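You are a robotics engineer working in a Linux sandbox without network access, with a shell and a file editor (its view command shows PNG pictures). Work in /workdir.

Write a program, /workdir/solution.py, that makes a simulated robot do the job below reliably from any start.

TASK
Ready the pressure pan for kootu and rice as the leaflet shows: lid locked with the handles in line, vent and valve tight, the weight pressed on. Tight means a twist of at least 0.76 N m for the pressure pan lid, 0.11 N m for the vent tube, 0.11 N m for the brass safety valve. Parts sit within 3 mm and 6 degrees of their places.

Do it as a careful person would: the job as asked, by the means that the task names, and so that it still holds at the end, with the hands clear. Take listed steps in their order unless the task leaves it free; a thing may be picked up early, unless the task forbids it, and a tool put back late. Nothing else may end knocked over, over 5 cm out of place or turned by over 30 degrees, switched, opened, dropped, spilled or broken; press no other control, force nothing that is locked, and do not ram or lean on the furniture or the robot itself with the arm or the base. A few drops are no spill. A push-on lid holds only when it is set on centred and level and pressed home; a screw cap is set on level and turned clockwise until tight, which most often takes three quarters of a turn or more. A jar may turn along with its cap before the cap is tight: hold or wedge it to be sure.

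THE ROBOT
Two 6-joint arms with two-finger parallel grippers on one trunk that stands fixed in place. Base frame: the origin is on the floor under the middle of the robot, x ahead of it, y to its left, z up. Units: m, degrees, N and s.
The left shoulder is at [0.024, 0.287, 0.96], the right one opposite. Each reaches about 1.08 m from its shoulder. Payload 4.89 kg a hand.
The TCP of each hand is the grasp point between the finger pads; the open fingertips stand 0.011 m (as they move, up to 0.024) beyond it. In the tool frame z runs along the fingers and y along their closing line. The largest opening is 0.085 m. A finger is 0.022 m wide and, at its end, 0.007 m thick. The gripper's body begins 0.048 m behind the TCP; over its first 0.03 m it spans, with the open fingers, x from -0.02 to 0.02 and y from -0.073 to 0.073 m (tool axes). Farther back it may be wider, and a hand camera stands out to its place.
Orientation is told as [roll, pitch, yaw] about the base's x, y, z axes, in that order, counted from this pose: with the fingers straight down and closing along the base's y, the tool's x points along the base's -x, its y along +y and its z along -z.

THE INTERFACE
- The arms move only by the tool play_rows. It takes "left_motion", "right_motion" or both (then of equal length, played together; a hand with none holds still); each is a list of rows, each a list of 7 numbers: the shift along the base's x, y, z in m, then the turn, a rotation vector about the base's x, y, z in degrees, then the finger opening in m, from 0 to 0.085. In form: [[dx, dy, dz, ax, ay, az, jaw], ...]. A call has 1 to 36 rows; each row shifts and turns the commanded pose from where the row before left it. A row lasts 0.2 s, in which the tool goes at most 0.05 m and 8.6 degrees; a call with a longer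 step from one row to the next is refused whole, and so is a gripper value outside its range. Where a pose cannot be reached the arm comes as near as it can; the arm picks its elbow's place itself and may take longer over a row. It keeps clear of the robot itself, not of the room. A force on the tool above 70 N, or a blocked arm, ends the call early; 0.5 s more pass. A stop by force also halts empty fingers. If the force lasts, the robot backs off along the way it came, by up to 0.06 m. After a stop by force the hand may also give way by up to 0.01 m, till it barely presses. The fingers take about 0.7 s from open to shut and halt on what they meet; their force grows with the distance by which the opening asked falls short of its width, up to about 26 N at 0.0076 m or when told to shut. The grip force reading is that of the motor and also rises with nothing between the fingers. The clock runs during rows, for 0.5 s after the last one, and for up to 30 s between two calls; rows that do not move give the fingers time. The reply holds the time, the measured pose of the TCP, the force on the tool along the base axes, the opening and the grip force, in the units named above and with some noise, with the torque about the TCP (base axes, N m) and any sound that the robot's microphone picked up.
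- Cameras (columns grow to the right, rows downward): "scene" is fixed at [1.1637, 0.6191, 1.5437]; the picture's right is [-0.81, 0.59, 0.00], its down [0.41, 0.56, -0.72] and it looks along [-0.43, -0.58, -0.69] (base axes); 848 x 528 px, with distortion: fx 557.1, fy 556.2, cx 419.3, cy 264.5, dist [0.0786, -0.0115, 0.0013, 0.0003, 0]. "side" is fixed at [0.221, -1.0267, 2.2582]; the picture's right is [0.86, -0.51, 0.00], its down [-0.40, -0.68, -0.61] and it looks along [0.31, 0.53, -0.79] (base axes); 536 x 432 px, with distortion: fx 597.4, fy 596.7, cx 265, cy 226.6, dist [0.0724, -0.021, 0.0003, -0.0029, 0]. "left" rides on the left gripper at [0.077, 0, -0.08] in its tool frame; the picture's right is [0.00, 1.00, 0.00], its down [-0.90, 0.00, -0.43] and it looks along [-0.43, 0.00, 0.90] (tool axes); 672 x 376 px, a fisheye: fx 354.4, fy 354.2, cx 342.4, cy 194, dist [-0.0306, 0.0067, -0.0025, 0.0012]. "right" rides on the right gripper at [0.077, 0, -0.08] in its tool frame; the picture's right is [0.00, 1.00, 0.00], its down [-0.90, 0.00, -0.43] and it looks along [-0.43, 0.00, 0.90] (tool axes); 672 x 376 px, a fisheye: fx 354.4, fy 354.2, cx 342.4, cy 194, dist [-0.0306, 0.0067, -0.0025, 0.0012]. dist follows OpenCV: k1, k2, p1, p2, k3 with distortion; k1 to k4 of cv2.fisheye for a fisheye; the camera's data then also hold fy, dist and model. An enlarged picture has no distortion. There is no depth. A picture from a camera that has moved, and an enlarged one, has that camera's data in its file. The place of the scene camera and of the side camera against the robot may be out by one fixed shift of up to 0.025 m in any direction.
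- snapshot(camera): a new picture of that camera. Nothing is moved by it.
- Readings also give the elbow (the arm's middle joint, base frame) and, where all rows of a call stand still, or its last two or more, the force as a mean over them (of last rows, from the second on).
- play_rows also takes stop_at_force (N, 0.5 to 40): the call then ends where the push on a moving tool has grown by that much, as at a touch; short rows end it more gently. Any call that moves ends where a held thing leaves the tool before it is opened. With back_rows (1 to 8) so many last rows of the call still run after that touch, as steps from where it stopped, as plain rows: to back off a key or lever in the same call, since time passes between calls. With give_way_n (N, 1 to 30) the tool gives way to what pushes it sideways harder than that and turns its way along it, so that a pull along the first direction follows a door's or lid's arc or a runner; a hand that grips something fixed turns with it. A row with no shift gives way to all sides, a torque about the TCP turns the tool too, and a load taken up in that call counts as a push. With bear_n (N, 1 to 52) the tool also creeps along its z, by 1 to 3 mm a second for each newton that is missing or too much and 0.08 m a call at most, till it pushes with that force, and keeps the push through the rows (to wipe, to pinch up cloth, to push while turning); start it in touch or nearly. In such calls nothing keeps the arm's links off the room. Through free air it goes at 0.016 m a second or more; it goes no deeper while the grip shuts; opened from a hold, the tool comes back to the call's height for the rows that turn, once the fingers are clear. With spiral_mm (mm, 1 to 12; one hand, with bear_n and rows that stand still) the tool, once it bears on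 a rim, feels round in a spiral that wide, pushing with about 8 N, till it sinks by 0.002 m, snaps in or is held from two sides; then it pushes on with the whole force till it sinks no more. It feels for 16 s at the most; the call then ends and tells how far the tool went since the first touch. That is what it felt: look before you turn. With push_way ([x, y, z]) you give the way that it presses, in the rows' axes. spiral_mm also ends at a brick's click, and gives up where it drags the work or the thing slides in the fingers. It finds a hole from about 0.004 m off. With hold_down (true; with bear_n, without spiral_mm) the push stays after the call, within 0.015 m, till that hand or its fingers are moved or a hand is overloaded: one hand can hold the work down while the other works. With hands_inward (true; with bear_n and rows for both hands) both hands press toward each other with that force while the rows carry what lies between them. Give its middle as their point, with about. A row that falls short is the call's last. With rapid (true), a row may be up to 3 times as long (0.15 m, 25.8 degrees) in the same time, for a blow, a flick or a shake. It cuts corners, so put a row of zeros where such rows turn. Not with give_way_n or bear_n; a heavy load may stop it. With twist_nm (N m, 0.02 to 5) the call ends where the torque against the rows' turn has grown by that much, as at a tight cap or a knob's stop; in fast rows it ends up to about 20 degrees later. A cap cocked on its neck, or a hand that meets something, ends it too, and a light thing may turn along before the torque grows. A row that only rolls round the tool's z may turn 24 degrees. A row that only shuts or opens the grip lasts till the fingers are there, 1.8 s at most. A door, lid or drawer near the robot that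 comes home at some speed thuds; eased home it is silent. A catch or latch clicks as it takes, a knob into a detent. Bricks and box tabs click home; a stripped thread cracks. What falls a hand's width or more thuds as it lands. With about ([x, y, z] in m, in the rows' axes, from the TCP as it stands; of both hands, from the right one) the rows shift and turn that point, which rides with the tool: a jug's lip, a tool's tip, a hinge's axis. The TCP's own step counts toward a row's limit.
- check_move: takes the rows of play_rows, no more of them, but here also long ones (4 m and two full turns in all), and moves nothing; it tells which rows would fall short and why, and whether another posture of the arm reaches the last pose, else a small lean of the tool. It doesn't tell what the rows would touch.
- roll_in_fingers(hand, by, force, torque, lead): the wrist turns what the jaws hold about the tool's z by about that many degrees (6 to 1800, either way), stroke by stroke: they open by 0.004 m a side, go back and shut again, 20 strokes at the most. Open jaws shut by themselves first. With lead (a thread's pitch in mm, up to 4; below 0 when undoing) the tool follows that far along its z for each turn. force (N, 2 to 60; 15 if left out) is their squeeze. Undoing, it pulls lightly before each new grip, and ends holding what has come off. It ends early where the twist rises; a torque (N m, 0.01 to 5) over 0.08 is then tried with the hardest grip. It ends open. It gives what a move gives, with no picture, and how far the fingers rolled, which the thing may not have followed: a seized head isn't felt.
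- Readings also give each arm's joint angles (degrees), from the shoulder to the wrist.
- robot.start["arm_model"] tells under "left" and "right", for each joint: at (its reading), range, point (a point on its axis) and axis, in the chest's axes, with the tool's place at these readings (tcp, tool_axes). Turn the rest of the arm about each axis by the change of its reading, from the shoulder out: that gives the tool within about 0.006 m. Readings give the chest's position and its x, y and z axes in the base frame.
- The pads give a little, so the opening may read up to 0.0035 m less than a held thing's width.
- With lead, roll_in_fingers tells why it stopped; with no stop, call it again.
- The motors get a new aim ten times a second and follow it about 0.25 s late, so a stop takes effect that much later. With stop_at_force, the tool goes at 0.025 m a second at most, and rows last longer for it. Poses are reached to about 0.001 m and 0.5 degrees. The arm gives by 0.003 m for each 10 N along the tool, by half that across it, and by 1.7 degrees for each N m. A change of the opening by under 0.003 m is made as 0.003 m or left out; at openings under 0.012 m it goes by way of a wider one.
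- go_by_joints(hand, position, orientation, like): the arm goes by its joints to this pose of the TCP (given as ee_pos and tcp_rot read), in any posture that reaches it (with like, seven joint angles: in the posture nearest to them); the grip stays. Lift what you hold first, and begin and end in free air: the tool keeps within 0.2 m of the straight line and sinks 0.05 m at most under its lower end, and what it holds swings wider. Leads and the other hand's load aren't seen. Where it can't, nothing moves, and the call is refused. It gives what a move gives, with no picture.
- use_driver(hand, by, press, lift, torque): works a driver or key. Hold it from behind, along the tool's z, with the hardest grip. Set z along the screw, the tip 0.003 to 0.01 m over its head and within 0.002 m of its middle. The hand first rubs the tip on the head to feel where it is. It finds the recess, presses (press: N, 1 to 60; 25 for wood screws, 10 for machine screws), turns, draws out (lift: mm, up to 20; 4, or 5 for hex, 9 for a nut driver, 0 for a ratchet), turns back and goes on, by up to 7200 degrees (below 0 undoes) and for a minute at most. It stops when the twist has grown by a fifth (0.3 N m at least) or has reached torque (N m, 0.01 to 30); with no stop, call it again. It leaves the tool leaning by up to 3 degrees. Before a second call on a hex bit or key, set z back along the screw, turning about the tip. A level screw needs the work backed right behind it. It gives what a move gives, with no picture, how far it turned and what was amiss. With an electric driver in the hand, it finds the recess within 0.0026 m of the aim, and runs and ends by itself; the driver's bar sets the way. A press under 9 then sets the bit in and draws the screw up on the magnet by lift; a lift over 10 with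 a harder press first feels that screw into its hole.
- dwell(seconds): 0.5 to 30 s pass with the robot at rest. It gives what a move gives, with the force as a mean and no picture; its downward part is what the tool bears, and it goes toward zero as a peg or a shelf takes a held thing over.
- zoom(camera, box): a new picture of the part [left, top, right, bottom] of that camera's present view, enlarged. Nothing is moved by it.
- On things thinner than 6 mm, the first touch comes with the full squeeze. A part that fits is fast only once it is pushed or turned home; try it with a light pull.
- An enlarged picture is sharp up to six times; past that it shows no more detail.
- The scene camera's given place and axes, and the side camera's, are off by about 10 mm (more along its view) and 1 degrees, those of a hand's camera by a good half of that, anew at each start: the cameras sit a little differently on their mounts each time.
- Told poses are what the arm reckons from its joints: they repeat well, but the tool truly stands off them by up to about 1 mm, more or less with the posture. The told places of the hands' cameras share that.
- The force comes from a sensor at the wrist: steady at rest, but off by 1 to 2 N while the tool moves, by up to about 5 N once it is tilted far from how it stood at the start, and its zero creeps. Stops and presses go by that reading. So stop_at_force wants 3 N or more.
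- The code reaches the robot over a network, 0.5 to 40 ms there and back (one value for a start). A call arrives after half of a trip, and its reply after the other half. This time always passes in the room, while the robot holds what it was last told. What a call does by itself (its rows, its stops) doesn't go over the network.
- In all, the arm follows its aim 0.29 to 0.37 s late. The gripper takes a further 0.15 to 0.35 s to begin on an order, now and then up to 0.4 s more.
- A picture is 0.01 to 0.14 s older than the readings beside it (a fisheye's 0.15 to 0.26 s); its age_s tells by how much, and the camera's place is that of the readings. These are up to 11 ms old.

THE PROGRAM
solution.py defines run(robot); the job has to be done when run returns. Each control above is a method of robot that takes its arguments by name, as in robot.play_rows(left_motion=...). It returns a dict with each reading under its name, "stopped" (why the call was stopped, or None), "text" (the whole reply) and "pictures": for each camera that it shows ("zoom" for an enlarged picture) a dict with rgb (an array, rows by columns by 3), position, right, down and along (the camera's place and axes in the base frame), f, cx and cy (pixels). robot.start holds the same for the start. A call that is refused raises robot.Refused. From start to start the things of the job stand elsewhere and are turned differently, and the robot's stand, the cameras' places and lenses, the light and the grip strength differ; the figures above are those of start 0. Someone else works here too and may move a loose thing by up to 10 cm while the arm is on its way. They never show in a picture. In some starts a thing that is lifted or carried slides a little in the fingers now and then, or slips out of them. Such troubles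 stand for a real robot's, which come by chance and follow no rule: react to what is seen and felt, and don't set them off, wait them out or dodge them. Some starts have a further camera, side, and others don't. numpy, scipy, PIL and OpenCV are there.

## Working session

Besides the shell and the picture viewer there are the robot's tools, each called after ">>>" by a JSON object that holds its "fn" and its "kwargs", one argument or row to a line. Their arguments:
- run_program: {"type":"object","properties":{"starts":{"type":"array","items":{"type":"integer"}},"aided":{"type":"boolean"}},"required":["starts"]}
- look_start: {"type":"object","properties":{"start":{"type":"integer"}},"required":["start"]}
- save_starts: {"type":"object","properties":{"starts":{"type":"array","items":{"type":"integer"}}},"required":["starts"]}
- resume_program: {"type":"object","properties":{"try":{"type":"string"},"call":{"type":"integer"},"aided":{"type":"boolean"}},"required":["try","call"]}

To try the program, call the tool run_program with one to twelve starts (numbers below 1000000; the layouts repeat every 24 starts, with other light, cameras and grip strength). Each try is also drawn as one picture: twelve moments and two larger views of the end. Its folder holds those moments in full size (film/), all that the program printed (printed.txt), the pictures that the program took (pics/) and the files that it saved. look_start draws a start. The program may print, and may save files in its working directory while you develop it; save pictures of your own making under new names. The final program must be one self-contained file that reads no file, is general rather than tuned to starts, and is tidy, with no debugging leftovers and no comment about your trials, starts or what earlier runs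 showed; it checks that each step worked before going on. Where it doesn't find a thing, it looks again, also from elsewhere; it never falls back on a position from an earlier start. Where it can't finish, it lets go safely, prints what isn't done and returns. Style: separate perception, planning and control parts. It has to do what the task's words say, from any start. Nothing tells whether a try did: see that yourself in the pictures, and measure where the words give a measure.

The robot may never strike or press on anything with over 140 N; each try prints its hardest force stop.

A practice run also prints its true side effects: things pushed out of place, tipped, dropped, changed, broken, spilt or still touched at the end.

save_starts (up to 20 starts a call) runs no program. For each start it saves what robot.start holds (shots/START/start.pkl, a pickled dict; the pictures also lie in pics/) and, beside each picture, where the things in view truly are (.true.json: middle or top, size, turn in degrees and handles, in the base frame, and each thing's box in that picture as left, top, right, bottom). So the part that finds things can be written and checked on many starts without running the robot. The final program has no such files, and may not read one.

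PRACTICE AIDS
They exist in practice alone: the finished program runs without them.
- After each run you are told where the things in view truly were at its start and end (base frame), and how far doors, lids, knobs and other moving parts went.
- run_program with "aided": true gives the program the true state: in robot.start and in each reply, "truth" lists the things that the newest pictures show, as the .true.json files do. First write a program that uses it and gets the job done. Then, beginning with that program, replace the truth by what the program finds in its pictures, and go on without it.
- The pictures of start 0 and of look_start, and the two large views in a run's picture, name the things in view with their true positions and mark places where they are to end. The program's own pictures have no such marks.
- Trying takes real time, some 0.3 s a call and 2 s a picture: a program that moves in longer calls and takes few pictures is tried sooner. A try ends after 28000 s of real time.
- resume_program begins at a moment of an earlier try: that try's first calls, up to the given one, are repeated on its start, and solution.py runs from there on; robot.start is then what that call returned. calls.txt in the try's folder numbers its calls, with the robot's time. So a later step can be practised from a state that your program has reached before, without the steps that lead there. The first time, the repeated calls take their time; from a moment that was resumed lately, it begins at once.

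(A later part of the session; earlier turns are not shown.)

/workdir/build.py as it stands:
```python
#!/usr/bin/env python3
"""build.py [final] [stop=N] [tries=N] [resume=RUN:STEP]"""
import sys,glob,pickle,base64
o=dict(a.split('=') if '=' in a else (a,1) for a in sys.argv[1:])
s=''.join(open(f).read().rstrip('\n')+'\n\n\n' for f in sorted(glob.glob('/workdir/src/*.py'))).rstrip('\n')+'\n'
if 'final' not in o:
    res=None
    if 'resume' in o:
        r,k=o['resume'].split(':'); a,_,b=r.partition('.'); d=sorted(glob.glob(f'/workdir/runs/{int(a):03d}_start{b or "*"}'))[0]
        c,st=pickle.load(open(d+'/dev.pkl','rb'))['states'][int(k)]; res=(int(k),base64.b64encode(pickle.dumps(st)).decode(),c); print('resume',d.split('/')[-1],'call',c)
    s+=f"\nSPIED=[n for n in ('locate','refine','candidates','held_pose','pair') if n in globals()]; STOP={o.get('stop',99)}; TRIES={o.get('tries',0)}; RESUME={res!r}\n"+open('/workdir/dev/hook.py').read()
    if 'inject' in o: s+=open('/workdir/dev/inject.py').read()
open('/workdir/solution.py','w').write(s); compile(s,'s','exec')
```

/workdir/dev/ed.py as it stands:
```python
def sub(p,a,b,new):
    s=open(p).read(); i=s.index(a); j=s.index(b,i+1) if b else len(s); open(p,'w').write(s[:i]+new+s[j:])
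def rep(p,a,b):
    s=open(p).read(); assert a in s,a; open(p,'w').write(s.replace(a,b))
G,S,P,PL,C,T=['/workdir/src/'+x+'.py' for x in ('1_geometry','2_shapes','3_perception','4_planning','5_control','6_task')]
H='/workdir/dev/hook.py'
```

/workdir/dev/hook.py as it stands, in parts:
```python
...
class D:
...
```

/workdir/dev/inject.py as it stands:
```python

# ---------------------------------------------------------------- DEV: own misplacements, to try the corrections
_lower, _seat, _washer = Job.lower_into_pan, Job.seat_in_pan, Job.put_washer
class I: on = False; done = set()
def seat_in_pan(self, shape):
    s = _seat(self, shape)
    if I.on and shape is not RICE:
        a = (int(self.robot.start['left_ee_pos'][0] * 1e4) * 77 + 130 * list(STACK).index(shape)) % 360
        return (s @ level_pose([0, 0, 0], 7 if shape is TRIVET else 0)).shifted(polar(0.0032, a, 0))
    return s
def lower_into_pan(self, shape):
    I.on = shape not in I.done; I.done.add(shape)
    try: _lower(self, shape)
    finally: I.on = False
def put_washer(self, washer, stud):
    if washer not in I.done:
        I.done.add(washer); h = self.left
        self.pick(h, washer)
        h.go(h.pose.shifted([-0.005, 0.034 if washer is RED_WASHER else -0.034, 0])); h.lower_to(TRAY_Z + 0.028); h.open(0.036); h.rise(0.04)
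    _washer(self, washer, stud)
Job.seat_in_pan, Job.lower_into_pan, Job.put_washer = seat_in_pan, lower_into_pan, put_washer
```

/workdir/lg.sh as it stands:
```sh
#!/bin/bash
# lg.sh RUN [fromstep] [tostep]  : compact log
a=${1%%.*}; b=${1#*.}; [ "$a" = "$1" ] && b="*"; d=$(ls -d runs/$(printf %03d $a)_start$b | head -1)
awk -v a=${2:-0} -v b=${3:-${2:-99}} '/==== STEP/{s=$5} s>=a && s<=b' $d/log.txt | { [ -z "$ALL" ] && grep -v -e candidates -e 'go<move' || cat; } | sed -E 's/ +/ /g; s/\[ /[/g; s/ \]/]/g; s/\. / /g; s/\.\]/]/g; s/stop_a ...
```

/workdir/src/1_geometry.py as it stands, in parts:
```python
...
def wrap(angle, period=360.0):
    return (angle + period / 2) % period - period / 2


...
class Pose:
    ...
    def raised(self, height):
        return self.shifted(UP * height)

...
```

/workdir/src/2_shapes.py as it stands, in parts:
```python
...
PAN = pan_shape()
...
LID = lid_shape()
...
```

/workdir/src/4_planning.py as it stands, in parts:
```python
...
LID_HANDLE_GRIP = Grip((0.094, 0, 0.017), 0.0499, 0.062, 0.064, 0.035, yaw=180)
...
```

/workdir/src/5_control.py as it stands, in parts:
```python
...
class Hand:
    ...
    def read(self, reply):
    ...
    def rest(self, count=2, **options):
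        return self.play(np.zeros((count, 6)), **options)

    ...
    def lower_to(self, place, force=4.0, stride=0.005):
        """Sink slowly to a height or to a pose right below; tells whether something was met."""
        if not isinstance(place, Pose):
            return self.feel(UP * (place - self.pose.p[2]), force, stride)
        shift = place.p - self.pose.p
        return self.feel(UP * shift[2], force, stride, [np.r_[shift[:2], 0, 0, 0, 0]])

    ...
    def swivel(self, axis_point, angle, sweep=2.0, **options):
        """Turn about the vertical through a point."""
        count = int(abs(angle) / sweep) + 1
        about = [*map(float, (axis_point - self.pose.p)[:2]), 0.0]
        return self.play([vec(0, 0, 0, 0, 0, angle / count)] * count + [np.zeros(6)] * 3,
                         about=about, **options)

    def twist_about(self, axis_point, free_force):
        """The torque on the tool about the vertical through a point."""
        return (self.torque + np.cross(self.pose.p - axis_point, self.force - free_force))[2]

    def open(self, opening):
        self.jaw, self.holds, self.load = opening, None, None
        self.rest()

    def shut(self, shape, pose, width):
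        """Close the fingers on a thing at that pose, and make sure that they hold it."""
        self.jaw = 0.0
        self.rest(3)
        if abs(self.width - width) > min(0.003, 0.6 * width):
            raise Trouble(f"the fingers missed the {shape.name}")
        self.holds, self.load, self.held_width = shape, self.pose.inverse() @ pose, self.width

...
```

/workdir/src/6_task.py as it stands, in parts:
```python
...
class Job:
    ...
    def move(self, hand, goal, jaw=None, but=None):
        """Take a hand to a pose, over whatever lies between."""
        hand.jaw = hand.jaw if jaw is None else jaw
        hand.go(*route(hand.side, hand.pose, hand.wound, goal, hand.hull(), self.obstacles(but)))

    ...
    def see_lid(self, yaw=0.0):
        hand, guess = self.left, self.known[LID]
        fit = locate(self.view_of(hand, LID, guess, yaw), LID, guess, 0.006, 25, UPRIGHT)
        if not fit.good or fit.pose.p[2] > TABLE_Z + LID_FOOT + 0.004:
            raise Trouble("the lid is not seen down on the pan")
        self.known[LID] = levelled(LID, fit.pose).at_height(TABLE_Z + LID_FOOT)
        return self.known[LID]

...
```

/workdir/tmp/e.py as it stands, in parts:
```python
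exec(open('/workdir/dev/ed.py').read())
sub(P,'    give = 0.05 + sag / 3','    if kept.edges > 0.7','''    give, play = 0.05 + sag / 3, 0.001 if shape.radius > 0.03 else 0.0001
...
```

```bash
cd /workdir && ./lg.sh 18.17 2 2 | cut -c1-230 | head -64
```

```text
[32 74s] ==== STEP 2 the trivet in the pan
[34 78s] #23 locate TRIVET 014_zoom [714.7 -188.7 744.9] y-87.1 t0.1 e0.98 c0.89 dg [0.1 0.2 0] err [0.7 0.3 0.9] -0.1 0.7s
[36 81s] #24 refine TRIVET 015_right [714.6 -188.6 745] y-87.1 t0.2 e0.92 c0.89 dg [-0.1 0.1 0.1] err [0.6 0.4 1] -0.1 0.1s
[36 81s] #25 locate TRIVET 015_right [714.2 -188.3 745] y-87.1 t0.1 e0.87 c0.89 dg [-0.4 0.3 0] err [0.2 0.7 1] -0.1 0.1s
[37 83s] R lower_to<grasp {sf: 4.0} [710.8 -124.2 855.4] [0.1 -0.4 -87.2] w39.9 F [0 0.4 0.8] 
[38 85s] R shut<grasp [710.9 -124.2 855.4] [0.1 -0.4 -87.2] w22.1 F [-0.1 0.5 0.8] 
[39 87s] R go<rise [710.8 -124.2 879.7] [0.1 -0.3 -87.2] w22.1 F [-0.6 0.2 -0.6] => TRIVET[714 -189 768] y-87 t0
[40 88s] !!! Trouble: the trivet slipped out of the fingers.
[41 90s] R open<recover [712.6 -119.4 994.9] [-0.2 -0.6 -84.1] w12.8 F [-0.8 -0.6 0.2] 
[42 92s] R go<rise [712.5 -119.5 1034.7] [-0.2 -0.6 -84.1] w12.8 F [-0.2 -0.2 -0.1] 
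[44 95s] #26 locate PAN 016_zoom [811 47.6 741.2] y-178.4 t0.1 e0.86 c0.86 dg [-0.9 -0.1 1.2] err [0.4 0.3 1.2] -0.4 0.4s
[44 95s] #27 refine PAN 016_zoom [810.9 47.7 741.5] y-178.4 t0.1 e0.88 c0.86 dg [-0.1 0 0.3] err [0.3 0.3 1.5] -0.4 0.0s
[46 100s] #28 locate TRIVET 017_zoom [714.6 -190 744] y-87.5 t0.0 e0.10 c0.39 dg [-4.4 -6 0] err [-0.4 -53 -5] -1.5 0.8s
[50 111s] #31 locate TRIVET 019_zoom [716.7 -133.3 744.2] y32.8 t0.1 e0.30 c0.13 dg [2.4 1.3 0.2] err [1.7 3.7 -4.8] -61.2 0.7s
[54 122s] #34 locate TRIVET 021_zoom [715.5 -135.5 744.1] y-86.7 t0.1 e0.39 c0.35 dg [1.3 -0.4 0.1] err [0.5 1.5 -4.9] -0.7 0.7s
[56 124s] #35 refine TRIVET 022_right [715.5 -135.5 744.5] y-87.0 t0.3 e0.38 c0.36 dg [-0.1 0 0.5] err [0.5 1.5 -4.5] -1.0 0.1s
[56 124s] #36 locate TRIVET 022_right [715 -136.1 744.7] y-86.8 t0.4 e0.41 c0.77 dg [-0.5 -0.6 0.2] err [-0 0.9 -4.3] -0.8 0.1s
[57 126s] R lower_to<grasp {sf: 4.0} [712.3 -70.9 853.6] [-0.2 0.1 -86.9] w40.3 F [0 0.2 0.1] 
[58 128s] R shut<grasp [712.3 -70.8 854.7] [-0.2 0.1 -86.9] w22.1 F [0 -0 0.3] => TRIVET[716 -137 749] y-87 t4
[59 130s] R go<rise [712.7 -70.8 879.2] [-0.2 0.2 -86.9] w22.1 F [-0.4 0.2 -0.8] => TRIVET[716 -135 770] y-87 t7
[61 135s] #37 held_pose TRIVET 023_right [807.9 47.5 870.2] y1.6 t0.7 e0.23 c0.88 dg [-2.5 -0.1 0.7] err [-2.1 -0.5 0.2] -0.4 1.6s
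[61 135s] !!! Trouble: the trivet does not sit well in the fingers.
[62 138s] R go<rise [745.8 45.5 1010.5] [0 0.4 1.7] w22.1 F [0.2 0.3 -1.1] => TRIVET[810 48 901] y2 t7
[64 144s] R go<set_down [712.9 -70.3 879.3] [-0.3 0 -86.9] w22.1 F [-0.5 0.2 -0.4] => TRIVET[716 -135 770] y-87 t7
[65 146s] R lower_to<set_down {sf: 5.0} [712.2 -70.5 863.6] [-0.3 0 -86.9] w22.1 F [-0.3 0.3 -0.1] => TRIVET[715 -135 754] y-87 t7
[66 149s] R lower_to<set_down {sf: 4.0} [712.3 -71 855] [-0.1 -0.3 -87] w22.1 F [-0.3 0.5 0.4] {stopped: touch} => TRIVET[715 -137 749] y-87 t4
[67 150s] R open<put_back [712.3 -71.1 855] [-0.3 0.1 -87] w39.7 F [-0.3 0.6 0.7] 
[68 152s] R go<rise [712 -71 885.1] [-0.3 0.1 -87] w39.7 F [-0.3 0.1 0.1] 
[70 156s] #38 locate PAN 024_zoom [810.8 47.7 741.2] y-178.5 t0.1 e0.85 c0.86 dg [-0.5 0.1 1.2] err [0.2 0.4 1.2] -0.5 0.5s
[70 156s] #39 refine PAN 024_zoom [810.7 47.8 741.5] y-178.5 t0.1 e0.87 c0.86 dg [-0.1 0 0.3] err [0.1 0.4 1.5] -0.5 0.0s
[72 161s] #40 locate TRIVET 025_zoom [715.5 -135.5 744] y-86.9 t0.0 e0.38 c0.34 dg [-0 0 -0.5] err [0.5 1.5 -5] 0.1 0.6s
[76 173s] #43 locate TRIVET 027_zoom [715.6 -135.8 744] y-87.3 t0.1 e0.36 c0.35 dg [0.4 -1.3 0] err [0.6 1.2 -5] -0.3 0.6s
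[80 185s] #46 locate TRIVET 029_zoom [716.2 -135.3 744.1] y-87.7 t0.1 e0.38 c0.35 dg [1.4 -0.4 0.1] err [1.2 1.7 -4.9] -0.7 0.7s
[84 197s] #49 locate TRIVET 031_zoom [715.5 -135.4 744.1] y-86.9 t0.2 e0.41 c0.35 dg [0.2 3 0.1] err [0.5 1.6 -4.9] 0.1 0.6s
[86 200s] #50 refine TRIVET 032_right [715.4 -135.2 744.9] y-87.1 t0.4 e0.37 c0.38 dg [-0.1 0.2 0.8] err [0.4 1.8 -4.1] -0.1 0.1s
[86 200s] #51 locate TRIVET 032_right [715.3 -135.9 745] y-87.6 t0.5 e0.45 c0.83 dg [-0.1 -0.8 0.1] err [0.3 1.1 -4] -0.6 0.1s
[87 202s] R lower_to<grasp {sf: 4.0} [712.5 -71.2 854.4] [0.3 0.1 -86.9] w40.3 F [-0.1 0 0] 
[88 204s] R shut<grasp [712.5 -71.3 854.4] [0.3 0.1 -86.9] w22.1 F [0.1 0.1 0.3] => TRIVET[715 -138 749] y-87 t4
[89 206s] R go<rise [712.7 -70.9 879.7] [0.3 0.1 -86.9] w0.0 F [-0.5 0.2 -0.4] {stopped: stopped in row 5 (right hand): the held thing left the tool; the commanded pose is now the measured one} => TRIVET[716 -115 750] y-87 t6
[89 206s] !!! Trouble: the trivet slipped out of the fingers.
[90 207s] R open<recover [712.7 -70.9 879.7] [0.3 0.1 -86.9] w12.8 F [-0.4 0.2 -0.2] 
[91 209s] R go<rise [712.3 -71 920] [0.3 0.1 -86.9] w12.8 F [-0.4 -0.1 -0.3] 
[93 214s] #52 locate PAN 033_zoom [811.1 47.6 741.2] y-178.5 t0.1 e0.86 c0.86 dg [-0 -0.2 1.2] err [0.6 0.2 1.2] -0.5 0.4s
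[93 214s] #53 refine PAN 033_zoom [811.1 47.6 741.4] y-178.5 t0.1 e0.87 c0.86 dg [-0.1 0 0.3] err [0.5 0.3 1.4] -0.5 0.0s
[95 218s] #54 locate TRIVET 034_zoom [716.7 -128.6 744] y-87.1 t0.0 e0.15 c0.59 dg [0 6.2 0] err [0.7 -13.6 -6] -0.1 0.8s
[99 228s] #57 locate TRIVET 036_zoom [718.9 -111.9 740.1] y-28.2 t0.1 e0.17 c0.32 dg [3.2 -0.7 -3.9] err [2.9 3.1 -9.9] 58.8 0.5s
[103 238s] #60 locate TRIVET 038_zoom [717.6 -117 744] y93.6 t0.1 e0.12 c0.87 dg [3.2 -4.6 0] err [1.6 -2 -6] 0.6 0.8s
[107 250s] #63 locate TRIVET 040_zoom [717.3 -116.4 744] y93.0 t0.1 e0.10 c0.89 dg [1.8 -3 0] err [1.3 -1.4 -6] -0.0 0.7s
[111 263s] #66 locate TRIVET 042_zoom [718.6 -116.1 744] y92.9 t0.1 e0.11 c0.88 dg [3 -4.6 -0] err [2.6 -1.1 -6] -0.1 0.7s
[113 269s] #67 locate TRIVET 043_zoom [811.7 49.9 744] y-51.9 t0.0 e0.14 c0.89 dg [1 4.8 0] err [95.7 164.9 -6] 35.1 0.5s
[117 281s] #70 locate TRIVET 045_zoom [715.1 -117.2 744] y90.7 t0.0 e0.11 c0.89 dg [-1.3 -5.7 0] err [-0.9 -2.2 -6] -2.3 0.7s
[121 293s] #73 locate TRIVET 047_zoom [713.9 -116.6 744] y92.8 t0.0 e0.10 c0.89 dg [7.3 1.7 0] err [-2.1 -1.6 -6] -0.2 0.5s
[125 305s] #76 locate TRIVET 049_zoom [718.8 -116 744] y93.0 t0.1 e0.11 c0.89 dg [1.3 -2.8 -0] err [2.8 -1 -6] 0.0 0.7s
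[129 317s] #79 locate TRIVET 051_zoom [720.4 -119 740] y87.9 t0.1 e0.11 c0.77 dg [4.7 -7.3 -4] err [4.4 -4 -10] -5.1 0.6s
[131 322s] #80 locate TRIVET 052_zoom [812.5 40.7 744] y-1.3 t0.0 e0.08 c0.89 dg [11.3 18.6 -0] err [96.5 155.7 -6] 85.7 0.6s
[135 332s] #83 locate TRIVET 054_zoom [715 -116.5 744] y90.6 t0.1 e0.10 c0.79 dg [-1.7 -1.2 -0] err [-1 -1.5 -6] -2.4 0.6s
[137 336s] #84 locate TRIVET 055_zoom [932.4 -241.1 740] y6.0 t0.0 e0.12 c0.26 dg [9 -12.3 -4] err [216.4 -126.1 -10] -87.0 0.5s
[137 336s] !!! Trouble: the trivet was not found.
[138 339s] R go<rise [916.4 -228.9 928.8] [-0.2 -0.1 8] w85.3 F [-0.7 0.3 0.1] 
[140 342s] #85 locate PAN 056_zoom [811.1 47.6 741.4] y-178.4 t0.1 e0.85 c0.86 dg [-0.4 -0 1.4] err [0.5 0.2 1.4] -0.4 0.4s
[140 342s] #86 refine PAN 056_zoom [811 47.6 741.7] y-178.4 t0.1 e0.87 c0.86 dg [-0.1 0 0.4] err [0.4 0.3 1.7] -0.4 0.0s
[142 347s] #87 locate TRIVET 057_zoom [715.2 -116.7 744] y90.8 t0.1 e0.09 c0.88 dg [-1.5 -1.4 0] err [-0.8 -1.7 -6] -2.2 0.6s
[146 359s] #90 locate TRIVET 059_zoom [718.3 -116 744] y93.3 t0.1 e0.11 c0.89 dg [2.9 -4.7 -0] err [2.3 -1 -6] 0.3 0.9s
[148 362s] #91 locate TRIVET 060_zoom [910.2 -219.1 744] y52.4 t0.0 e0.13 c0.37 dg [-17.9 -10.4 0] err [194.2 -104.1 -6] -40.6 0.6s
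```

```bash
cd /workdir && ./lg.sh 18.1 8 9 | cut -c1-260 | grep -v "swivel<lock" | head -40; TQ=1 ./lg.sh 18.1 9 9 | grep swivel | cut -c1-200 | awk 'NR<6||NR%6==0' | head -14
```

```text
[221 491s] ==== STEP 8 the lid set on
[223 496s] #119 locate PAN 069_zoom [758.6 -36.2 740.2] y178.2 t0.0 e0.76 c0.61 dg [-1.8 0.1 0.2] err [-0.9 -0.1 0.2] -0.8 0.5s
[223 496s] #120 refine PAN 069_zoom [758.4 -36.1 740.4] y178.2 t0.2 e0.75 c0.59 dg [-0.2 0.1 0.2] err [-1.2 0 0.4] -0.8 0.0s
[225 500s] #121 locate LID 070_zoom [895.6 330.4 744.3] y-91.8 t0.1 e0.63 c0.91 dg [-0.2 2.8 0.3] err [-1.4 -0.1 0.3] -1.8 0.8s
[227 503s] #122 refine LID 071_left [895.7 330.2 744] y-91.9 t0.2 e0.53 c0.95 dg [0.1 -0.2 -0.3] err [-1.3 -0.3 0] -1.9 0.1s
[227 503s] #123 locate LID 071_left [896.5 330 743.2] y-92.2 t0.2 e0.57 c0.95 dg [0.7 -0.2 -0.8] err [-0.5 -0.5 -0.8] -2.2 0.1s
[228 505s] L lower_to<grasp {sf: 4.0} [896.7 356.1 802.6] [0 -0.3 -1.9] w75.2 F [-0.8 -0.7 -0.4] 
[229 507s] L shut<grasp [896.7 355.9 802.7] [0 -0.3 -1.9] w58.4 F [-1 -0.7 0.7] 
[230 509s] L go<rise [896.2 356 827.2] [0.1 0 -1.9] w58.4 F [-0.4 -0.1 -4.2] => LID[896 330.5 767] y-90 t0
[231 510s] !!! Trouble: the lid slipped out of the fingers.
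[232 512s] L open<recover [896.1 355.7 922] [0.1 -0.2 -1.9] w42.0 F [0.3 -0.2 -0] 
[233 514s] L go<rise [896.3 355.7 961.3] [0.1 -0.2 -1.9] w42.0 F [-0.8 -0.7 -0.6] 
[235 517s] #124 locate PAN 072_zoom [758.6 -35.9 740.1] y178.4 t0.0 e0.78 c0.68 dg [-0.2 0.5 0.1] err [-1 0.3 0.1] -0.6 0.4s
[235 517s] #125 refine PAN 072_zoom [758.4 -35.7 740.2] y178.4 t0.2 e0.77 c0.68 dg [-0.2 0.1 0.1] err [-1.2 0.4 0.2] -0.6 0.0s
[237 522s] #126 locate LID 073_zoom [895.3 336.5 743.5] y-90.3 t0.1 e0.71 c0.93 dg [0.2 5.8 -0.5] err [-0.7 1 -0.5] -0.3 0.7s
[239 525s] #127 refine LID 074_left [895.5 336.3 743.2] y-90.3 t0.2 e0.66 c0.95 dg [0.2 -0.2 -0.3] err [-0.5 0.8 -0.8] -0.3 0.1s
[239 525s] #128 locate LID 074_left [896.2 335.8 743.3] y-90.5 t0.3 e0.72 c0.95 dg [0.7 -0.5 0.1] err [0.2 0.3 -0.7] -0.5 0.1s
[240 527s] L lower_to<grasp {sf: 4.0} [895.8 361.7 801.7] [0.3 0.3 -0.4] w74.8 F [0.1 -0.6 0.1] 
[241 529s] L shut<grasp [895.7 361.5 801.7] [0.2 0.3 -0.4] w58.4 F [0.3 -0.5 0.2] => LID[896 336.5 744] y-90 t0
[242 530s] L go<rise [895.2 361.8 826.2] [0.1 -0.1 -0.4] w58.4 F [-0.5 -0.7 -4] => LID[896 336.5 768] y-90 t0
[244 536s] #129 held_pose LID 075_left [758.2 -35.8 868.4] y-151.2 t0.1 e0.58 c0.84 dg [-0.1 0.3 1.4] err [-1.2 1 1.4] -0.2 1.2s
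[245 538s] L go<set_down [781.7 -25 925.5] [-0.1 0.6 -61.9] w58.4 F [-0.4 -0.3 -5.2] => RICE[762 -34 752] y-91 t0 LID[759.4 -36.7 867] y-151 t0
[246 540s] L lower_to<set_down {sf: 5.0} [781.8 -24.3 911.2] [0 0.6 -61.9] w58.4 F [-0.2 -0.4 -4.2] => LID[759.4 -35.7 853] y-151 t0
[247 542s] L lower_to<set_down {sf: 4.0} [781.3 -24.2 904] [-0.3 0.6 -61.9] w58.4 F [-0.1 -1 -6.5] {stopped: touch} => TRIVET[760 -35 745] y-1 t0 RICE[762 -33 752] y-91 t0 CABBAGE[761 -34 793] y-92 t2 LID[759.4 -36.7 845] y-151 t0
[248 544s] L swivel<put_lid {bear_n: 10} [782.7 -27.8 902.9] [-0.1 0.1 -71.6] w58.4 F [-0.2 0.9 5.8] => LID[759.2 -36.9 845] y-159 t0
[249 546s] L open<leave [783 -27.8 903] [-0.1 0.1 -71.7] w72.0 F [-0.9 -0.3 -0.3] 
[250 548s] L go<rise [782 -28.1 927.2] [0.4 0.2 -72.2] w72.0 F [-0.5 0 -0.3] 
[251 550s] L go<rise [783.3 -27.7 933.1] [-0.1 0.1 -71.7] w72.0 F [-0.1 -0.7 -0.3] 
[253 553s] #130 locate LID 076_zoom [758.4 -36.4 845.8] y-159.1 t0.2 e0.67 c0.81 dg [-0 -0.7 -0.1] err [-0.8 0.5 0.8] -0.1 2.1s
[253 553s] ==== STEP 9 the lid locked
[255 557s] #131 locate LID 077_zoom [759.1 -36.3 844.8] y-160.1 t0.1 e0.72 c0.87 dg [0.6 0 -0.2] err [-0.1 0.6 -0.2] -1.1 1.4s
[257 563s] L lower_to<lock_lid {sf: 4.0} [670.7 -68.4 882] [0.1 -0.1 20.1] w62.0 F [-0.1 -0.8 0] 
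[258 564s] L lock_lid<attempt [670.7 -68.4 882.1] [0 -0.1 20.1] w62.0 F [0.1 -0.7 0] 
[259 566s] L shut<lock_lid [670.7 -68.5 882.3] [0 -0.1 20] w50.0 F [-0.1 -0.8 0.3] => LID[759.6 -35.9 845] y-160 t0
[276 594s] !!! Trouble: the lid does not come tight.
[277 596s] L open<recover [666.1 -22.4 882] [0.1 0.2 -8.6] w59.2 F [-0.1 -0.6 -0] 
[278 598s] L go<rise [666.3 -21.1 922.5] [0.1 0.2 -9.1] w59.2 F [0.1 -0.8 -0.2] 
[280 600s] #132 locate LID 078_zoom [759.6 -36.6 844.5] y177.8 t0.2 e0.58 c0.89 dg [0.5 -0.3 -0.5] err [-0.2 -0.7 -0.5] 5.8 1.9s
[282 606s] L lower_to<lock_lid {sf: 4.0} [665.7 -33.3 896.2] [0.1 -0.1 -2] w62.4 F [-0.1 -0.7 0.7] {stopped: touch} 
[282 606s] !!! Trouble: the fingers met something on the way to the lids handle.
[260 570s] L swivel<lock_lid [664.9 -37.5 882.1] [0.1 -0.1 0.5] w50.0 F [-0.6 -4.2 0.6] T [0.11, -0.17, 0.02] => LID[759.5 -35.9 845] y-179 t0
[261 571s] L swivel<lock_lid [665.1 -36.8 882] [0.1 -0.1 0.1] w50.0 F [-2.8 -3.8 0.4] T [0.14, -0.11, 0.12] => LID[759.5 -37 845] y-180 t0
[262 573s] L swivel<lock_lid [665 -35.8 882.2] [0.1 0 -0.6] w50.0 F [-2.7 -3.7 0.7] T [0.14, -0.01, 0.13] => LID[759.5 -36 845] y180 t0
[263 574s] L swivel<lock_lid [664.9 -34.9 881.9] [0.1 0 -1] w50.0 F [-2.8 -4 0.4] T [0.03, -0.1, 0.12] => LID[759.5 -36.1 845] y179 t0
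[264 576s] L swivel<lock_lid [665.2 -33.4 882.1] [0.1 0 -1.9] w50.0 F [-1.5 -4.8 0] T [0.06, -0.13, 0.1] => LID[759.5 -36.3 845] y178 t0
[265 577s] L swivel<lock_lid [665.1 -32.8 882.3] [0.1 0 -2.3] w50.0 F [-2.2 -4.5 0.1] T [-0.03, -0.01, 0.11] 
[271 586s] L swivel<lock_lid [665.6 -27.2 881.8] [0.1 0.1 -5.7] w50.0 F [-1.2 -4.6 -0.3] T [0.02, -0.1, 0.18] => LID[759.1 -36.7 845] y174 t0
[290 623s] L swivel<lock_lid [665.9 -22.5 883.2] [0.1 0 -8.6] w50.0 F [-3.1 -1.4 2.3] T [0.03, 0.03, -0.03] 
[296 632s] L swivel<lock_lid [666.6 -18.2 883.3] [0 0 -11.5] w50.0 F [-0.4 -4.8 0.2] T [0.07, 0.02, 0.31] 
[302 641s] L swivel<lock_lid [667.6 -12.2 883.1] [-0.1 -0.1 -15.2] w50.0 F [-1.2 -6.1 0.3] T [0.1, 0.0, 0.13] => LID[759.3 -36.7 845] y165 t0
[321 679s] L swivel<lock_lid [668.1 -11.1 882.8] [-0.1 0.2 -15.3] w50.0 F [-2.3 -1.8 -0.1] T [0.05, 0.08, 0.34] 
[340 715s] L swivel<lock_lid [668.4 -11.1 882.9] [0.1 -0.2 -15.7] w50.0 F [-0.9 -4 0.1] T [0.12, 0.01, 0.27] 
```

```bash
cd /workdir && TQ=1 ./lg.sh 18.16 8 9 | cut -c1-200 | grep -e set_down -e swivel -e held; echo; ./lg.sh 18.1 2 5 | grep -e "locate TRI" -e "locate CAB" -e "locate COV" -e "locate RIC" -e "set_down" -e shift_in -e '!!!' -e leave| cut -c1-230 | tail -32
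```

```text
[180 404s] #103 held_pose LID 058_left [801.2 20.3 867.1] y-150.7 t0.5 e0.50 c0.17 dg [-0.5 1.2 0.2] err [-0.7 0 1.1] 1.3 1.1s
[181 406s] L go<set_down [824.8 31.9 925.9] [-0.4 -0.2 -60.5] w58.5 F [0.1 0.2 -4.3] T [0.04, -0.22, -0.01] => LID[802 20.3 868] y-152 t1
[182 408s] L lower_to<set_down {sf: 5.0} [824.7 31.6 911.9] [-0.4 -0.2 -60.5] w58.5 F [-0.5 0.2 -4.6] T [0.1, -0.28, 0.0] => LID[802 20.3 854] y-152 t1
[183 410s] L lower_to<set_down {sf: 4.0} [824.5 31.8 903.6] [-0.4 -0.2 -60.6] w58.5 F [-0.8 0.6 -2.3] T [0.11, -0.05, 0.03] {stopped: touch} => LID[802 20.3 845] y-152 t0
[184 412s] L swivel<put_lid {bear_n: 10} [826.1 27.9 903.5] [-0.4 -0.2 -70.4] w58.5 F [-0.3 2.5 5.1] T [-0.08, -0.11, 0.25] => PAN[801.6 20 740] y180 t0 LID[802.3 19.9 845] y-162 t0
[196 440s] L swivel<lock_lid [706.8 17 882.7] [0.5 -0.2 1.8] w50.1 F [1.4 -4.3 -0.2] T [0.26, 0.01, 0.23] => LID[801.5 20.3 845] y-178 t0
[197 441s] L swivel<lock_lid [706.7 18.2 882.6] [0.4 -0.5 1.1] w50.1 F [1.4 -4.5 -0.3] T [0.35, -0.01, 0.31] => LID[801.5 20.1 845] y-179 t0
[198 443s] L swivel<lock_lid [706.9 19.7 882.5] [0.4 -0.4 0.4] w50.1 F [0.6 -4.3 -0.4] T [0.13, -0.12, 0.0] => LID[801.5 20 845] y-180 t0
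[199 444s] L swivel<lock_lid [706.9 20.2 882.5] [0.4 -0.3 0.2] w50.1 F [1.9 -4.3 -0.4] T [0.12, -0.18, -0.03] => RICE[801 20 752] y-91 t0 CABBAGE[800 21 791] y-89 t0 LID[801.5 21 845] y-180 t0
[200 446s] L swivel<lock_lid [706.9 21.3 882.3] [0.4 -0.2 -0.6] w50.1 F [1 -4.3 -0.5] T [0.4, 0.04, 0.13] => CABBAGE[800 21 791] y-88 t0 LID[801.5 20.9 845] y179 t0
[201 447s] L swivel<lock_lid [706.8 22.3 882.5] [0.4 -0.4 -1.3] w50.1 F [-0.2 -3.7 -0.5] T [0.36, 0.02, 0.31] 
[202 449s] L swivel<lock_lid [706.8 23.8 882.6] [0.3 -0.2 -2] w50.1 F [0.4 -4.9 -0.5] T [0.47, 0.01, 0.39] => LID[801.5 20.7 845] y178 t0
[203 450s] L swivel<lock_lid [706.7 24 882.5] [0.3 -0.7 -2.1] w50.1 F [1.1 -7.5 -0.7] T [0.18, 0.03, 0.63] => TRIVET[801 22 745] y-1 t0 CABBAGE[800 21 791] y-89 t0 COVER[799 21 830] y-89 t0

[92 213s] #48 locate RICE 030_zoom [758.6 -480.4 744.8] y0.0 t0.1 e0.91 c0.93 dg [-4 2.5 0.8] err [0.6 0.6 0.8] -0.0 0.3s
[94 215s] #50 locate RICE 031_right [758.1 -481.3 744.6] y-0.0 t0.1 e0.76 c0.93 dg [-0.5 -0.8 -0.2] err [0.1 -0.3 0.6] -0.0 0.1s
[103 238s] R open<leave [760.1 -93.3 834.8] [-9.9 1.5 -1.5] w12.8 F [-0.1 -0.2 0.3] => RICE[759 -38 752] y-91 t0
[109 250s] #55 locate RICE 034_zoom [760.5 -37.6 752.8] y-1.4 t0.0 e0.95 c0.60 dg [-0.5 -1.8 0.8] err [1.5 0.4 0.8] 0.0 0.3s
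[119 280s] #59 locate RICE 036_zoom [761.6 -34.6 752.7] y-1.3 t0.0 e0.95 c0.68 dg [0.8 0.9 0.7] err [1.6 1.4 0.7] -0.0 0.3s
[121 286s] #61 locate CABBAGE 037_zoom [940.3 -299.2 744.2] y0.0 t0.1 e0.91 c0.72 dg [0.9 5.3 0.2] err [1.3 -0.2 0.2] -0.0 0.3s
[123 288s] #63 locate CABBAGE 038_right [939.3 -299.6 744.9] y0.0 t0.2 e0.80 c0.66 dg [-0.6 -0.6 0.1] err [0.3 -0.6 0.9] -0.0 0.1s
[129 301s] R go<set_down [762.6 -99.6 924.9] [-0.6 0.7 -1.1] w4.0 F [0.2 -0.1 -2.4] => CABBAGE[763 -37 867] y-91 t2
[130 305s] R lower_to<set_down {sf: 6.5} [761.6 -100.8 861] [-0.4 0.6 -1.1] w4.4 F [-0.5 -0.2 -1.2] => CABBAGE[762 -39 795] y-90 t6
[131 307s] R lower_to<set_down {sf: 5.5} [762.1 -99.8 855.6] [-0.5 0.6 -1.1] w4.0 F [0.3 0.5 -1.8] {stopped: touch} => RICE[762 -35 752] y-91 t0 CABBAGE[762 -37 793] y-91 t3
[132 308s] R open<leave [762.1 -99.4 855.8] [-0.4 0.6 -1] w12.4 F [0.2 1.1 0] 
[138 319s] #68 locate CABBAGE 041_zoom [763.1 -36.3 792.8] y-1.4 t0.0 e1.00 c0.69 dg [2 -1.6 1.8] err [1.1 0.7 -0.2] 0.0 0.3s
[143 333s] R go<shift_in_pan [760.3 -98.9 853.2] [-0.4 0.2 -1.4] w4.0 F [0.1 0.1 -2.8] => CABBAGE[761 -35 797] y-91 t2
[144 335s] R lower_to<shift_in_pan {sf: 3} [759.3 -98.7 849.6] [-0.2 0.2 -1.5] w4.0 F [1.9 -0.1 -0.6] => CABBAGE[760 -35 794] y-91 t1
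[145 336s] R open<leave [759.2 -98.7 849.6] [-0.2 0.2 -1.5] w12.8 F [0.8 -0.1 0.1] => CABBAGE[761 -35 793] y-92 t2
[151 348s] #72 locate CABBAGE 043_zoom [762.2 -34.3 792.8] y-1.4 t0.0 e1.00 c0.68 dg [1.3 0.6 1.8] err [1.2 0.7 -0.2] -0.0 0.2s
[153 354s] #74 locate COVER 044_zoom [787.2 -12.4 744] y-0.0 t0.1 e0.32 c0.05 dg [-3.9 -3.1 -0] err [-143.8 466.6 -0] 0.0 0.3s
[157 360s] #77 locate COVER 046_zoom [894.1 -119.3 740] y-0.0 t0.0 e0.19 c0.05 dg [17.9 -5 -4] err [-36.9 359.7 -4] 0.0 0.2s
[159 362s] #78 locate COVER 047_zoom [894.3 -69.8 744] y-0.0 t0.1 e0.13 c0.76 dg [18 -15.5 -0] err [-36.7 409.2 -0] 0.0 0.2s
[163 370s] #81 locate COVER 049_zoom [837 66.6 740] y0.0 t0.1 e0.14 c0.16 dg [-11.4 -5.7 -4] err [-94 545.6 -4] 0.0 0.3s
[165 373s] #82 locate COVER 050_zoom [681.1 -21.4 740] y-0.0 t0.0 e0.10 c0.92 dg [19.1 -6.3 -4] err [-249.9 457.6 -4] -0.0 0.2s
[169 382s] #85 locate COVER 052_zoom [932.2 -479.3 744.3] y-0.0 t0.1 e0.98 c0.92 dg [1.2 0.6 0.3] err [1.2 -0.3 0.3] 0.0 0.3s
[171 384s] #87 locate COVER 053_right [931.1 -479.5 745] y-0.0 t0.2 e0.98 c0.92 dg [-1.1 -0.2 0.7] err [0.1 -0.5 1] 0.0 0.1s
[177 397s] R go<set_down [762.8 -31.3 905.1] [-0.2 -0.3 -1.3] w18.0 F [0.4 -0.3 0.1] 
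[178 399s] R lower_to<set_down {sf: 5.0} [763.4 -32.2 874.1] [-0.2 -0.3 -1.3] w18.0 F [0.3 0 0] => COVER[762 -32 838] y-91 t0
[179 401s] R lower_to<set_down {sf: 4.0} [763.1 -32.2 869.3] [-0.2 -0.3 -1.3] w18.0 F [0.5 -0.4 0.6] {stopped: touch} => COVER[762 -32 833] y-91 t0
[180 402s] R open<leave [762.9 -31.2 869.4] [-0.2 -0.3 -1.3] w30.0 F [0.2 -0.3 0.5] => COVER[762 -33 831.5] y-91 t2
[186 413s] #92 locate COVER 056_zoom [762.5 -32.7 830.8] y-1.4 t0.1 e0.86 c0.92 dg [1.1 2.1 0.8] err [0.5 0.3 -0.7] -0.0 0.2s
[190 424s] R go<shift_in_pan [761.3 -34.5 869.3] [-0.1 0 -1.6] w18.0 F [0.1 0.1 -0.6] => COVER[761 -35 835.5] y-91 t2
[191 426s] R lower_to<shift_in_pan {sf: 3} [761.2 -34.3 865.8] [-0.1 0 -1.6] w18.0 F [0.2 -0.2 -0.7] => COVER[761 -35 831.5] y-91 t2
[192 428s] R open<leave [761.2 -34.3 865.8] [-0.1 0 -1.6] w30.0 F [0.5 -0.3 -0.2] 
[198 438s] #96 locate COVER 058_zoom [762.1 -34.6 831] y-1.4 t0.1 e0.91 c0.92 dg [0.5 -0 1] err [1.1 0.4 -0.5] 0.0 0.2s
```

```bash
cd /workdir && for d in runs/*; do [ -f $d/log.txt ] && grep -q "STEP 9" $d/log.txt && { echo "== $d $(grep -h -o 'locked with.*' $d/log.txt)"; awk '/==== STEP/{s=$5} s==8' $d/log.txt | grep -e 'lower_to<set_down' -e 'swivel<put_lid' | tail -2 | sed -E 's/ +/ /g; s/\{[^}]*\}//g; s/(TRIVET|RICE|CABBAGE|COVER)\[[^]]*\] y-?[0-9]+ t[0-9]+//g; s/^.*(set_down|put_lid)//' | cut -c1-170; }; done | tail -48
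```

```text
== runs/016_start1 
  [696.4 100.2 903.2] [ -0.4 0.4 -61.2] w58.4 F [-0.9 -0.4 -2.5] T [0.01, -0.01, 0.04]  => PAN[674.6 87.8 740. ] y179 t0 LID[674.4 87.3 845. ] y-151 t0
  [698.4 96.3 903.1] [ -0.4 0.4 -70.8] w58.4 F [-3.5 1.1 5.4] T [0.07, -0.03, 0.19] => LID[674.6 88.1 845. ] y-160 t0
== runs/016_start12 locked with 1.37 N m, -0.4 degrees off the line.
  [817.7 97.5 903.3] [ -0.6 0.1 -61.2] w58.3 F [ 0.5 0.1 -3.6] T [0.03, 0.03, 0.01]  => LID[794. 85.3 845. ] y-152 t0
  [819.4 93.7 903.1] [ -0.6 -0.2 -70.7] w58.3 F [0.4 0.9 6. ] T [0.02, -0.31, 0.25] => LID[794.3 84.9 845. ] y-162 t0
== runs/016_start23 locked with 1.37 N m, 0.8 degrees off the line.
  [837.6 66.2 903.9] [ -0.2 1.2 -61. ] w58.5 F [ 3.9 -0.2 -4.9] T [0.14, -0.13, 0.08]  =>  LID[815.4 53.3 845. ] y-151 t0
  [839.2 62.4 903.6] [ -0.1 0.8 -70.6] w58.5 F [1.1 1.9 6. ] T [0.13, -0.04, 0.21] =>  LID[815.6 53.1 845. ] y-160 t0
== runs/016_start3 locked with 1.43 N m, -2.0 degrees off the line.
  [824.3 35.5 905.6] [ -1.1 0. -61.9] w58.5 F [-0.4 -0.3 -3.8] T [0.16, -0.26, 0.01]  =>  LID[801. 24.3 848. ] y-152 t1
  [825.6 31.5 903.9] [ -0.8 -0.2 -71.9] w58.5 F [-0.7 2.3 6. ] T [0.1, -0.06, 0.24] =>  LID[800.3 23.9 845. ] y-162 t0
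== runs/017_start10 locked with 1.35 N m, 0.8 degrees off the line.
  [763.2 -68.6 902.8] [ -0.6 -0.4 -62.7] w58.5 F [-0.7 0.7 -4.2] T [0.07, -0.47, 0.08]  =>  LID[740. -79.7 845. ] y-152 t0
  [765. -72.4 902.5] [ -0.5 -0.3 -72.5] w58.5 F [1. 1.1 6.2] T [-0.01, 0.38, 0.23] =>   LID[740.3 -80.1 845. ] y-162 t0
== runs/017_start11 locked with 1.65 N m, 1.5 degrees off the line.
  [789.3 -25. 906.5] [ -1.4 0. -62.2] w58.3 F [ 0.1 0.3 -4.2] T [0.2, -0.16, -0.1]  =>  LID[766.4 -36.7 845. ] y-151 t0
  [790.8 -29. 906.4] [ -1.4 0. -71.9] w58.3 F [1.7 0.5 5.4] T [-0.02, 0.25, 0.3] => PAN[765.6 -36.3 740. ] y178 t0 LID[766. -37. 845.] y-161 t0
== runs/017_start13 locked with 1.35 N m, 1.1 degrees off the line.
  [821. 35. 903.3] [ 0.2 0.2 -61.5] w58.4 F [ 0.7 0.2 -7. ] T [0.01, -0.27, 0.13]  => PAN[798.6 21.7 740. ] y178 t0 LID[799.4 22.3 845. ] y-151 t0
  [822.7 31.3 903. ] [ 0.1 -0.1 -71.1] w58.4 F [0.4 0.9 4.8] T [0.06, -0.22, 0.3] =>  LID[799. 22. 845.] y-161 t0
== runs/017_start14 locked with 1.41 N m, -1.1 degrees off the line.
  [821.3 91.4 903.9] [ 0. 0. -64.] w58.5 F [ 1. 0.5 -5.6] T [0.03, -0.3, -0.07]  => PAN[798.4 81.4 740. ] y176 t0  LID[797.9 81.2 845. ] y-156 t0
  [822.5 87.5 903.5] [ 0.2 -0.2 -73.5] w58.5 F [-1.2 1.5 5.5] T [-0.18, 0.12, 0.18] => PAN[797.4 80.4 740. ] y176 t0  LID[798.3 81.7 845. ] y-165 t0
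== runs/017_start15 locked with 1.41 N m, 2.2 degrees off the line.
  [787.6 -28.5 903.4] [ -0.3 0.4 -62. ] w58.4 F [-1.9 0.5 -4.7] T [0.15, -0.33, -0.04]  => PAN[765.6 -41.3 740. ] y178 t0 LID[765.4 -40.7 845. ] y-151 t0
  [789.1 -31.9 903. ] [ -0.2 0. -71.4] w58.4 F [-1.5 0.7 5.9] T [-0.02, 0.02, 0.21] => LID[765.6 -39.9 845. ] y-160 t0
== runs/017_start6 locked with 1.34 N m, 1.2 degrees off the line.
  [836.8 60. 906.8] [ -1.5 -0.2 -57.6] w58.4 F [-1.4 -0.1 -2.6] T [0.03, -0.19, -0.06]  => LID[814.1 47.1 845. ] y-147 t0
  [838.8 55.9 906.6] [ -1.5 -0.4 -67. ] w58.4 F [-1.7 0.2 5.9] T [-0.09, 0.03, 0.32] =>  LID[814.4 47.2 845. ] y-157 t0
== runs/017_start7 locked with 1.58 N m, 1.9 degrees off the line.
  [792.1 -20.5 903.7] [ -0.3 0.5 -62.1] w58.3 F [ 3.3 0.7 -4.3] T [0.12, 0.13, 0.0]  => PAN[768.6 -31.2 740. ] y179 t0   LID[768.4 -31.7 845. ] y-151 t0
  [793.2 -24.9 903.6] [ -0.2 0.3 -71.6] w58.3 F [-0.3 2.3 5.6] T [-0.06, 0.35, 0.0] => PAN[768.6 -32.2 740. ] y179 t0 LID[769. -32. 845.] y-161 t0
== runs/017_start8 locked with 1.49 N m, 1.2 degrees off the line.
  [810.2 20.6 904.3] [ -0.2 0.7 -58. ] w58.5 F [-0.9 0.2 -3.5] T [0.01, -0.07, 0.03]  => LID[788.1 7.1 845. ] y-147 t0
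  [812.1 17. 904. ] [ -0.1 0.4 -67.5] w58.5 F [-0.3 1.8 5.6] T [0.01, 0.14, 0.25] => LID[788.4 7.2 845. ] y-157 t0
== runs/017_start9 locked with 1.45 N m, 0.7 degrees off the line.
  [818.9 98.5 904.3] [ -0.4 0.2 -61.3] w58.4 F [ 0.9 0.1 -3.3] T [0.0, -0.12, 0.01]  =>  LID[796.4 86.3 845. ] y-151 t0
  [820.3 95.2 903.7] [ -0.2 0.2 -70.7] w58.4 F [0.6 1.1 5.7] T [-0.05, -0.04, 0.19] => LID[796.2 86.1 845. ] y-159 t0
== runs/018_start1 
  [781.3 -24.2 904. ] [ -0.3 0.6 -61.9] w58.4 F [-0.1 -1. -6.5] T [0.09, -0.16, 0.11]  =>    LID[759.4 -36.7 845. ] y-151 t0
  [782.7 -27.8 902.9] [ -0.1 0.1 -71.6] w58.4 F [-0.2 0.9 5.8] T [-0.06, 0.01, 0.19] => LID[759.2 -36.9 845. ] y-159 t0
== runs/018_start13 locked with 1.33 N m, 0.8 degrees off the line.
  [822.9 34.9 902.7] [ -0.1 0.2 -61.7] w58.4 F [-0.5 -0.4 -6. ] T [0.07, -0.12, 0.08]  =>   LID[800.4 23.3 845. ] y-151 t0
  [824.6 31.1 902.4] [ -0.1 0.1 -71.2] w58.4 F [-1.9 2.1 6. ] T [0.0, 0.13, 0.14] => PAN[800.6 22.7 740. ] y178 t0  LID[801. 23. 845.] y-161 t0
== runs/018_start16 locked with 1.34 N m, -0.7 degrees off the line.
  [824.5 31.8 903.6] [ -0.4 -0.2 -60.6] w58.5 F [-0.8 0.6 -2.3] T [0.11, -0.05, 0.03]  => LID[802. 20.3 845. ] y-152 t0
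  [826.1 27.9 903.5] [ -0.4 -0.2 -70.4] w58.5 F [-0.3 2.5 5.1] T [-0.08, -0.11, 0.25] => PAN[801.6 20. 740. ] y180 t0 LID[802.3 19.9 845. ] y-162 t0
```

```bash
cd /workdir && ls runs/018_start1; cat runs/018_start1/printed.txt | tail -5; TQ=1 ./lg.sh 18.1 9 9 | sed -n '46,60p' | cut -c1-200
```

```text
calls.txt
dev.pkl
film
film.png
log.txt
pics
printed.txt
solution.py
9@282: Trouble: the fingers met something on the way to the lid's handle.
9@311: Trouble: the handles are not in line.
9@331: Trouble: the handles are not in line.
9@348: Trouble: the handles are not in line.
9@356: Stopped, since the handles are not in line. Not done: the lid locked; the red washer on its stud; the vent tub | calls 356 pics 84 1229s
[302 641s] L swivel<lock_lid [667.6 -12.2 883.1] [-0.1 -0.1 -15.2] w50.0 F [-1.2 -6.1 0.3] T [0.1, 0.0, 0.13] => LID[759.3 -36.7 845] y165 t0
[303 643s] L swivel<lock_lid [668.3 -10.8 883] [-0.1 -0.1 -16] w50.0 F [-1.8 -5.6 1.1] T [0.02, -0.07, 0.15] => LID[759.3 -35.7 845] y165 t0
[304 644s] L swivel<lock_lid [668.5 -10.6 883] [-0.2 -0.1 -16.4] w50.0 F [-1.8 -8.1 0.3] T [-0.01, -0.02, 0.37] => LID[759 -36.8 845] y164 t0
[305 646s] L swivel<lock_lid [668.1 -10.3 883] [-0.3 -0.3 -16.8] w50.0 F [-1 -10.2 0.4] T [-0.13, -0.01, 0.52] => PAN[759.6 -35.2 740] y179 t0
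[306 647s] L lock_lid<attempt [668.1 -10.2 883] [-0.3 -0.4 -16.8] w50.0 F [-2.1 -10.6 1.6] T [-0.14, -0.09, 0.55] 
[307 650s] L open<lock_lid [668 -10.4 883] [-0.3 -0.4 -16.7] w64.8 F [-0.9 -0.8 0.2] T [0.07, -0.05, 0.02] => PAN[759.6 -36.2 740] y179 t0 LID[759.3 -35.7 845] y165 t0
[308 651s] L go<rise [669.2 -7.1 917.8] [-0.1 -0.1 -17.6] w64.8 F [-0.2 -0.8 0.1] T [0.11, -0.02, 0.0] 
[309 653s] L go<rise [668 -10.9 917.7] [-0.1 -0.1 -16.5] w64.8 F [-0.1 -0.7 0.2] T [0.08, 0.03, 0.02] 
[311 657s] #134 locate LID 080_zoom [758.1 -36.9 846.1] y165.8 t0.2 e0.75 c0.91 dg [-0.9 0.1 0.6] err [-1.2 -1.2 1.1] 0.8 2.0s
[311 657s] !!! Trouble: the handles are not in line.
[312 660s] L go<rise [747.3 -52.8 1084.2] [0.1 -0.4 54.6] w85.2 F [0.3 -0.2 0.4] T [0.02, 0.07, 0.02] 
[314 664s] #135 locate LID 081_zoom [758.8 -36.2 844.4] y165.0 t0.3 e0.72 c0.91 dg [0.8 0.6 -0.6] err [-0.5 -0.5 -0.6] 0.0 1.8s
[316 670s] L lower_to<lock_lid {sf: 4.0} [668 -11.9 882.8] [-0.2 0 -14.8] w62.4 F [-0.1 -0.6 -0.2] T [0.08, 0.01, 0.01] 
[317 672s] L lock_lid<attempt [668 -11.9 882.9] [-0.2 0 -14.8] w62.4 F [-0 -0.6 -0.3] T [0.06, 0.01, 0.01] 
[318 674s] L shut<lock_lid [667.9 -11.2 882.8] [-0.1 0.1 -14.8] w50.0 F [-0.5 1.7 0.2] T [0.03, 0.05, -0.07] 
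```

```bash
cd /workdir && python3 - <<'E'
exec(open('/workdir/dev/ed.py').read())
rep('/workdir/build.py',"s+=open('/workdir/dev/inject.py').read()","s+=open('/workdir/dev/%s.py'%('inject' if o['inject']==1 else o['inject'])).read()")
E
cat > dev/exp.py <<'E'

def lock_lid(self):
    hand, grip, lid = self.left, LID_HANDLE_GRIP, self.see_lid()
    tool = lid @ grip.tool
    self.move(hand, tool.raised(grip.hover), grip.opening)
    hand.lower_to(tool); hand.rest(3)
    free = hand.force
    hand.shut(LID, lid, grip.width)
    ang = lambda: wrap((hand.pose @ hand.load).yaw - self.known[PAN].yaw)
    def sweep(to):
        out = []
        s = 2.0 if to > ang() else -2.0
        while (to - ang()) * s > 1:
            hand.swivel(lid.p, s); t = hand.twist_about(lid.p, free); out.append('%.0f:%.2f' % (ang(), t))
            if t > 1.1 or t < -2.5: break
        D.events.append(' '.join(out))
    sweep(-25); sweep(32); sweep(-25); sweep(46); sweep(-25); sweep(38); sweep(-25)
Job.lock_lid = lock_lid
E
./build.py inject=exp resume=18.1:9 stop=10
```

```text
resume 018_start1 call 253
```

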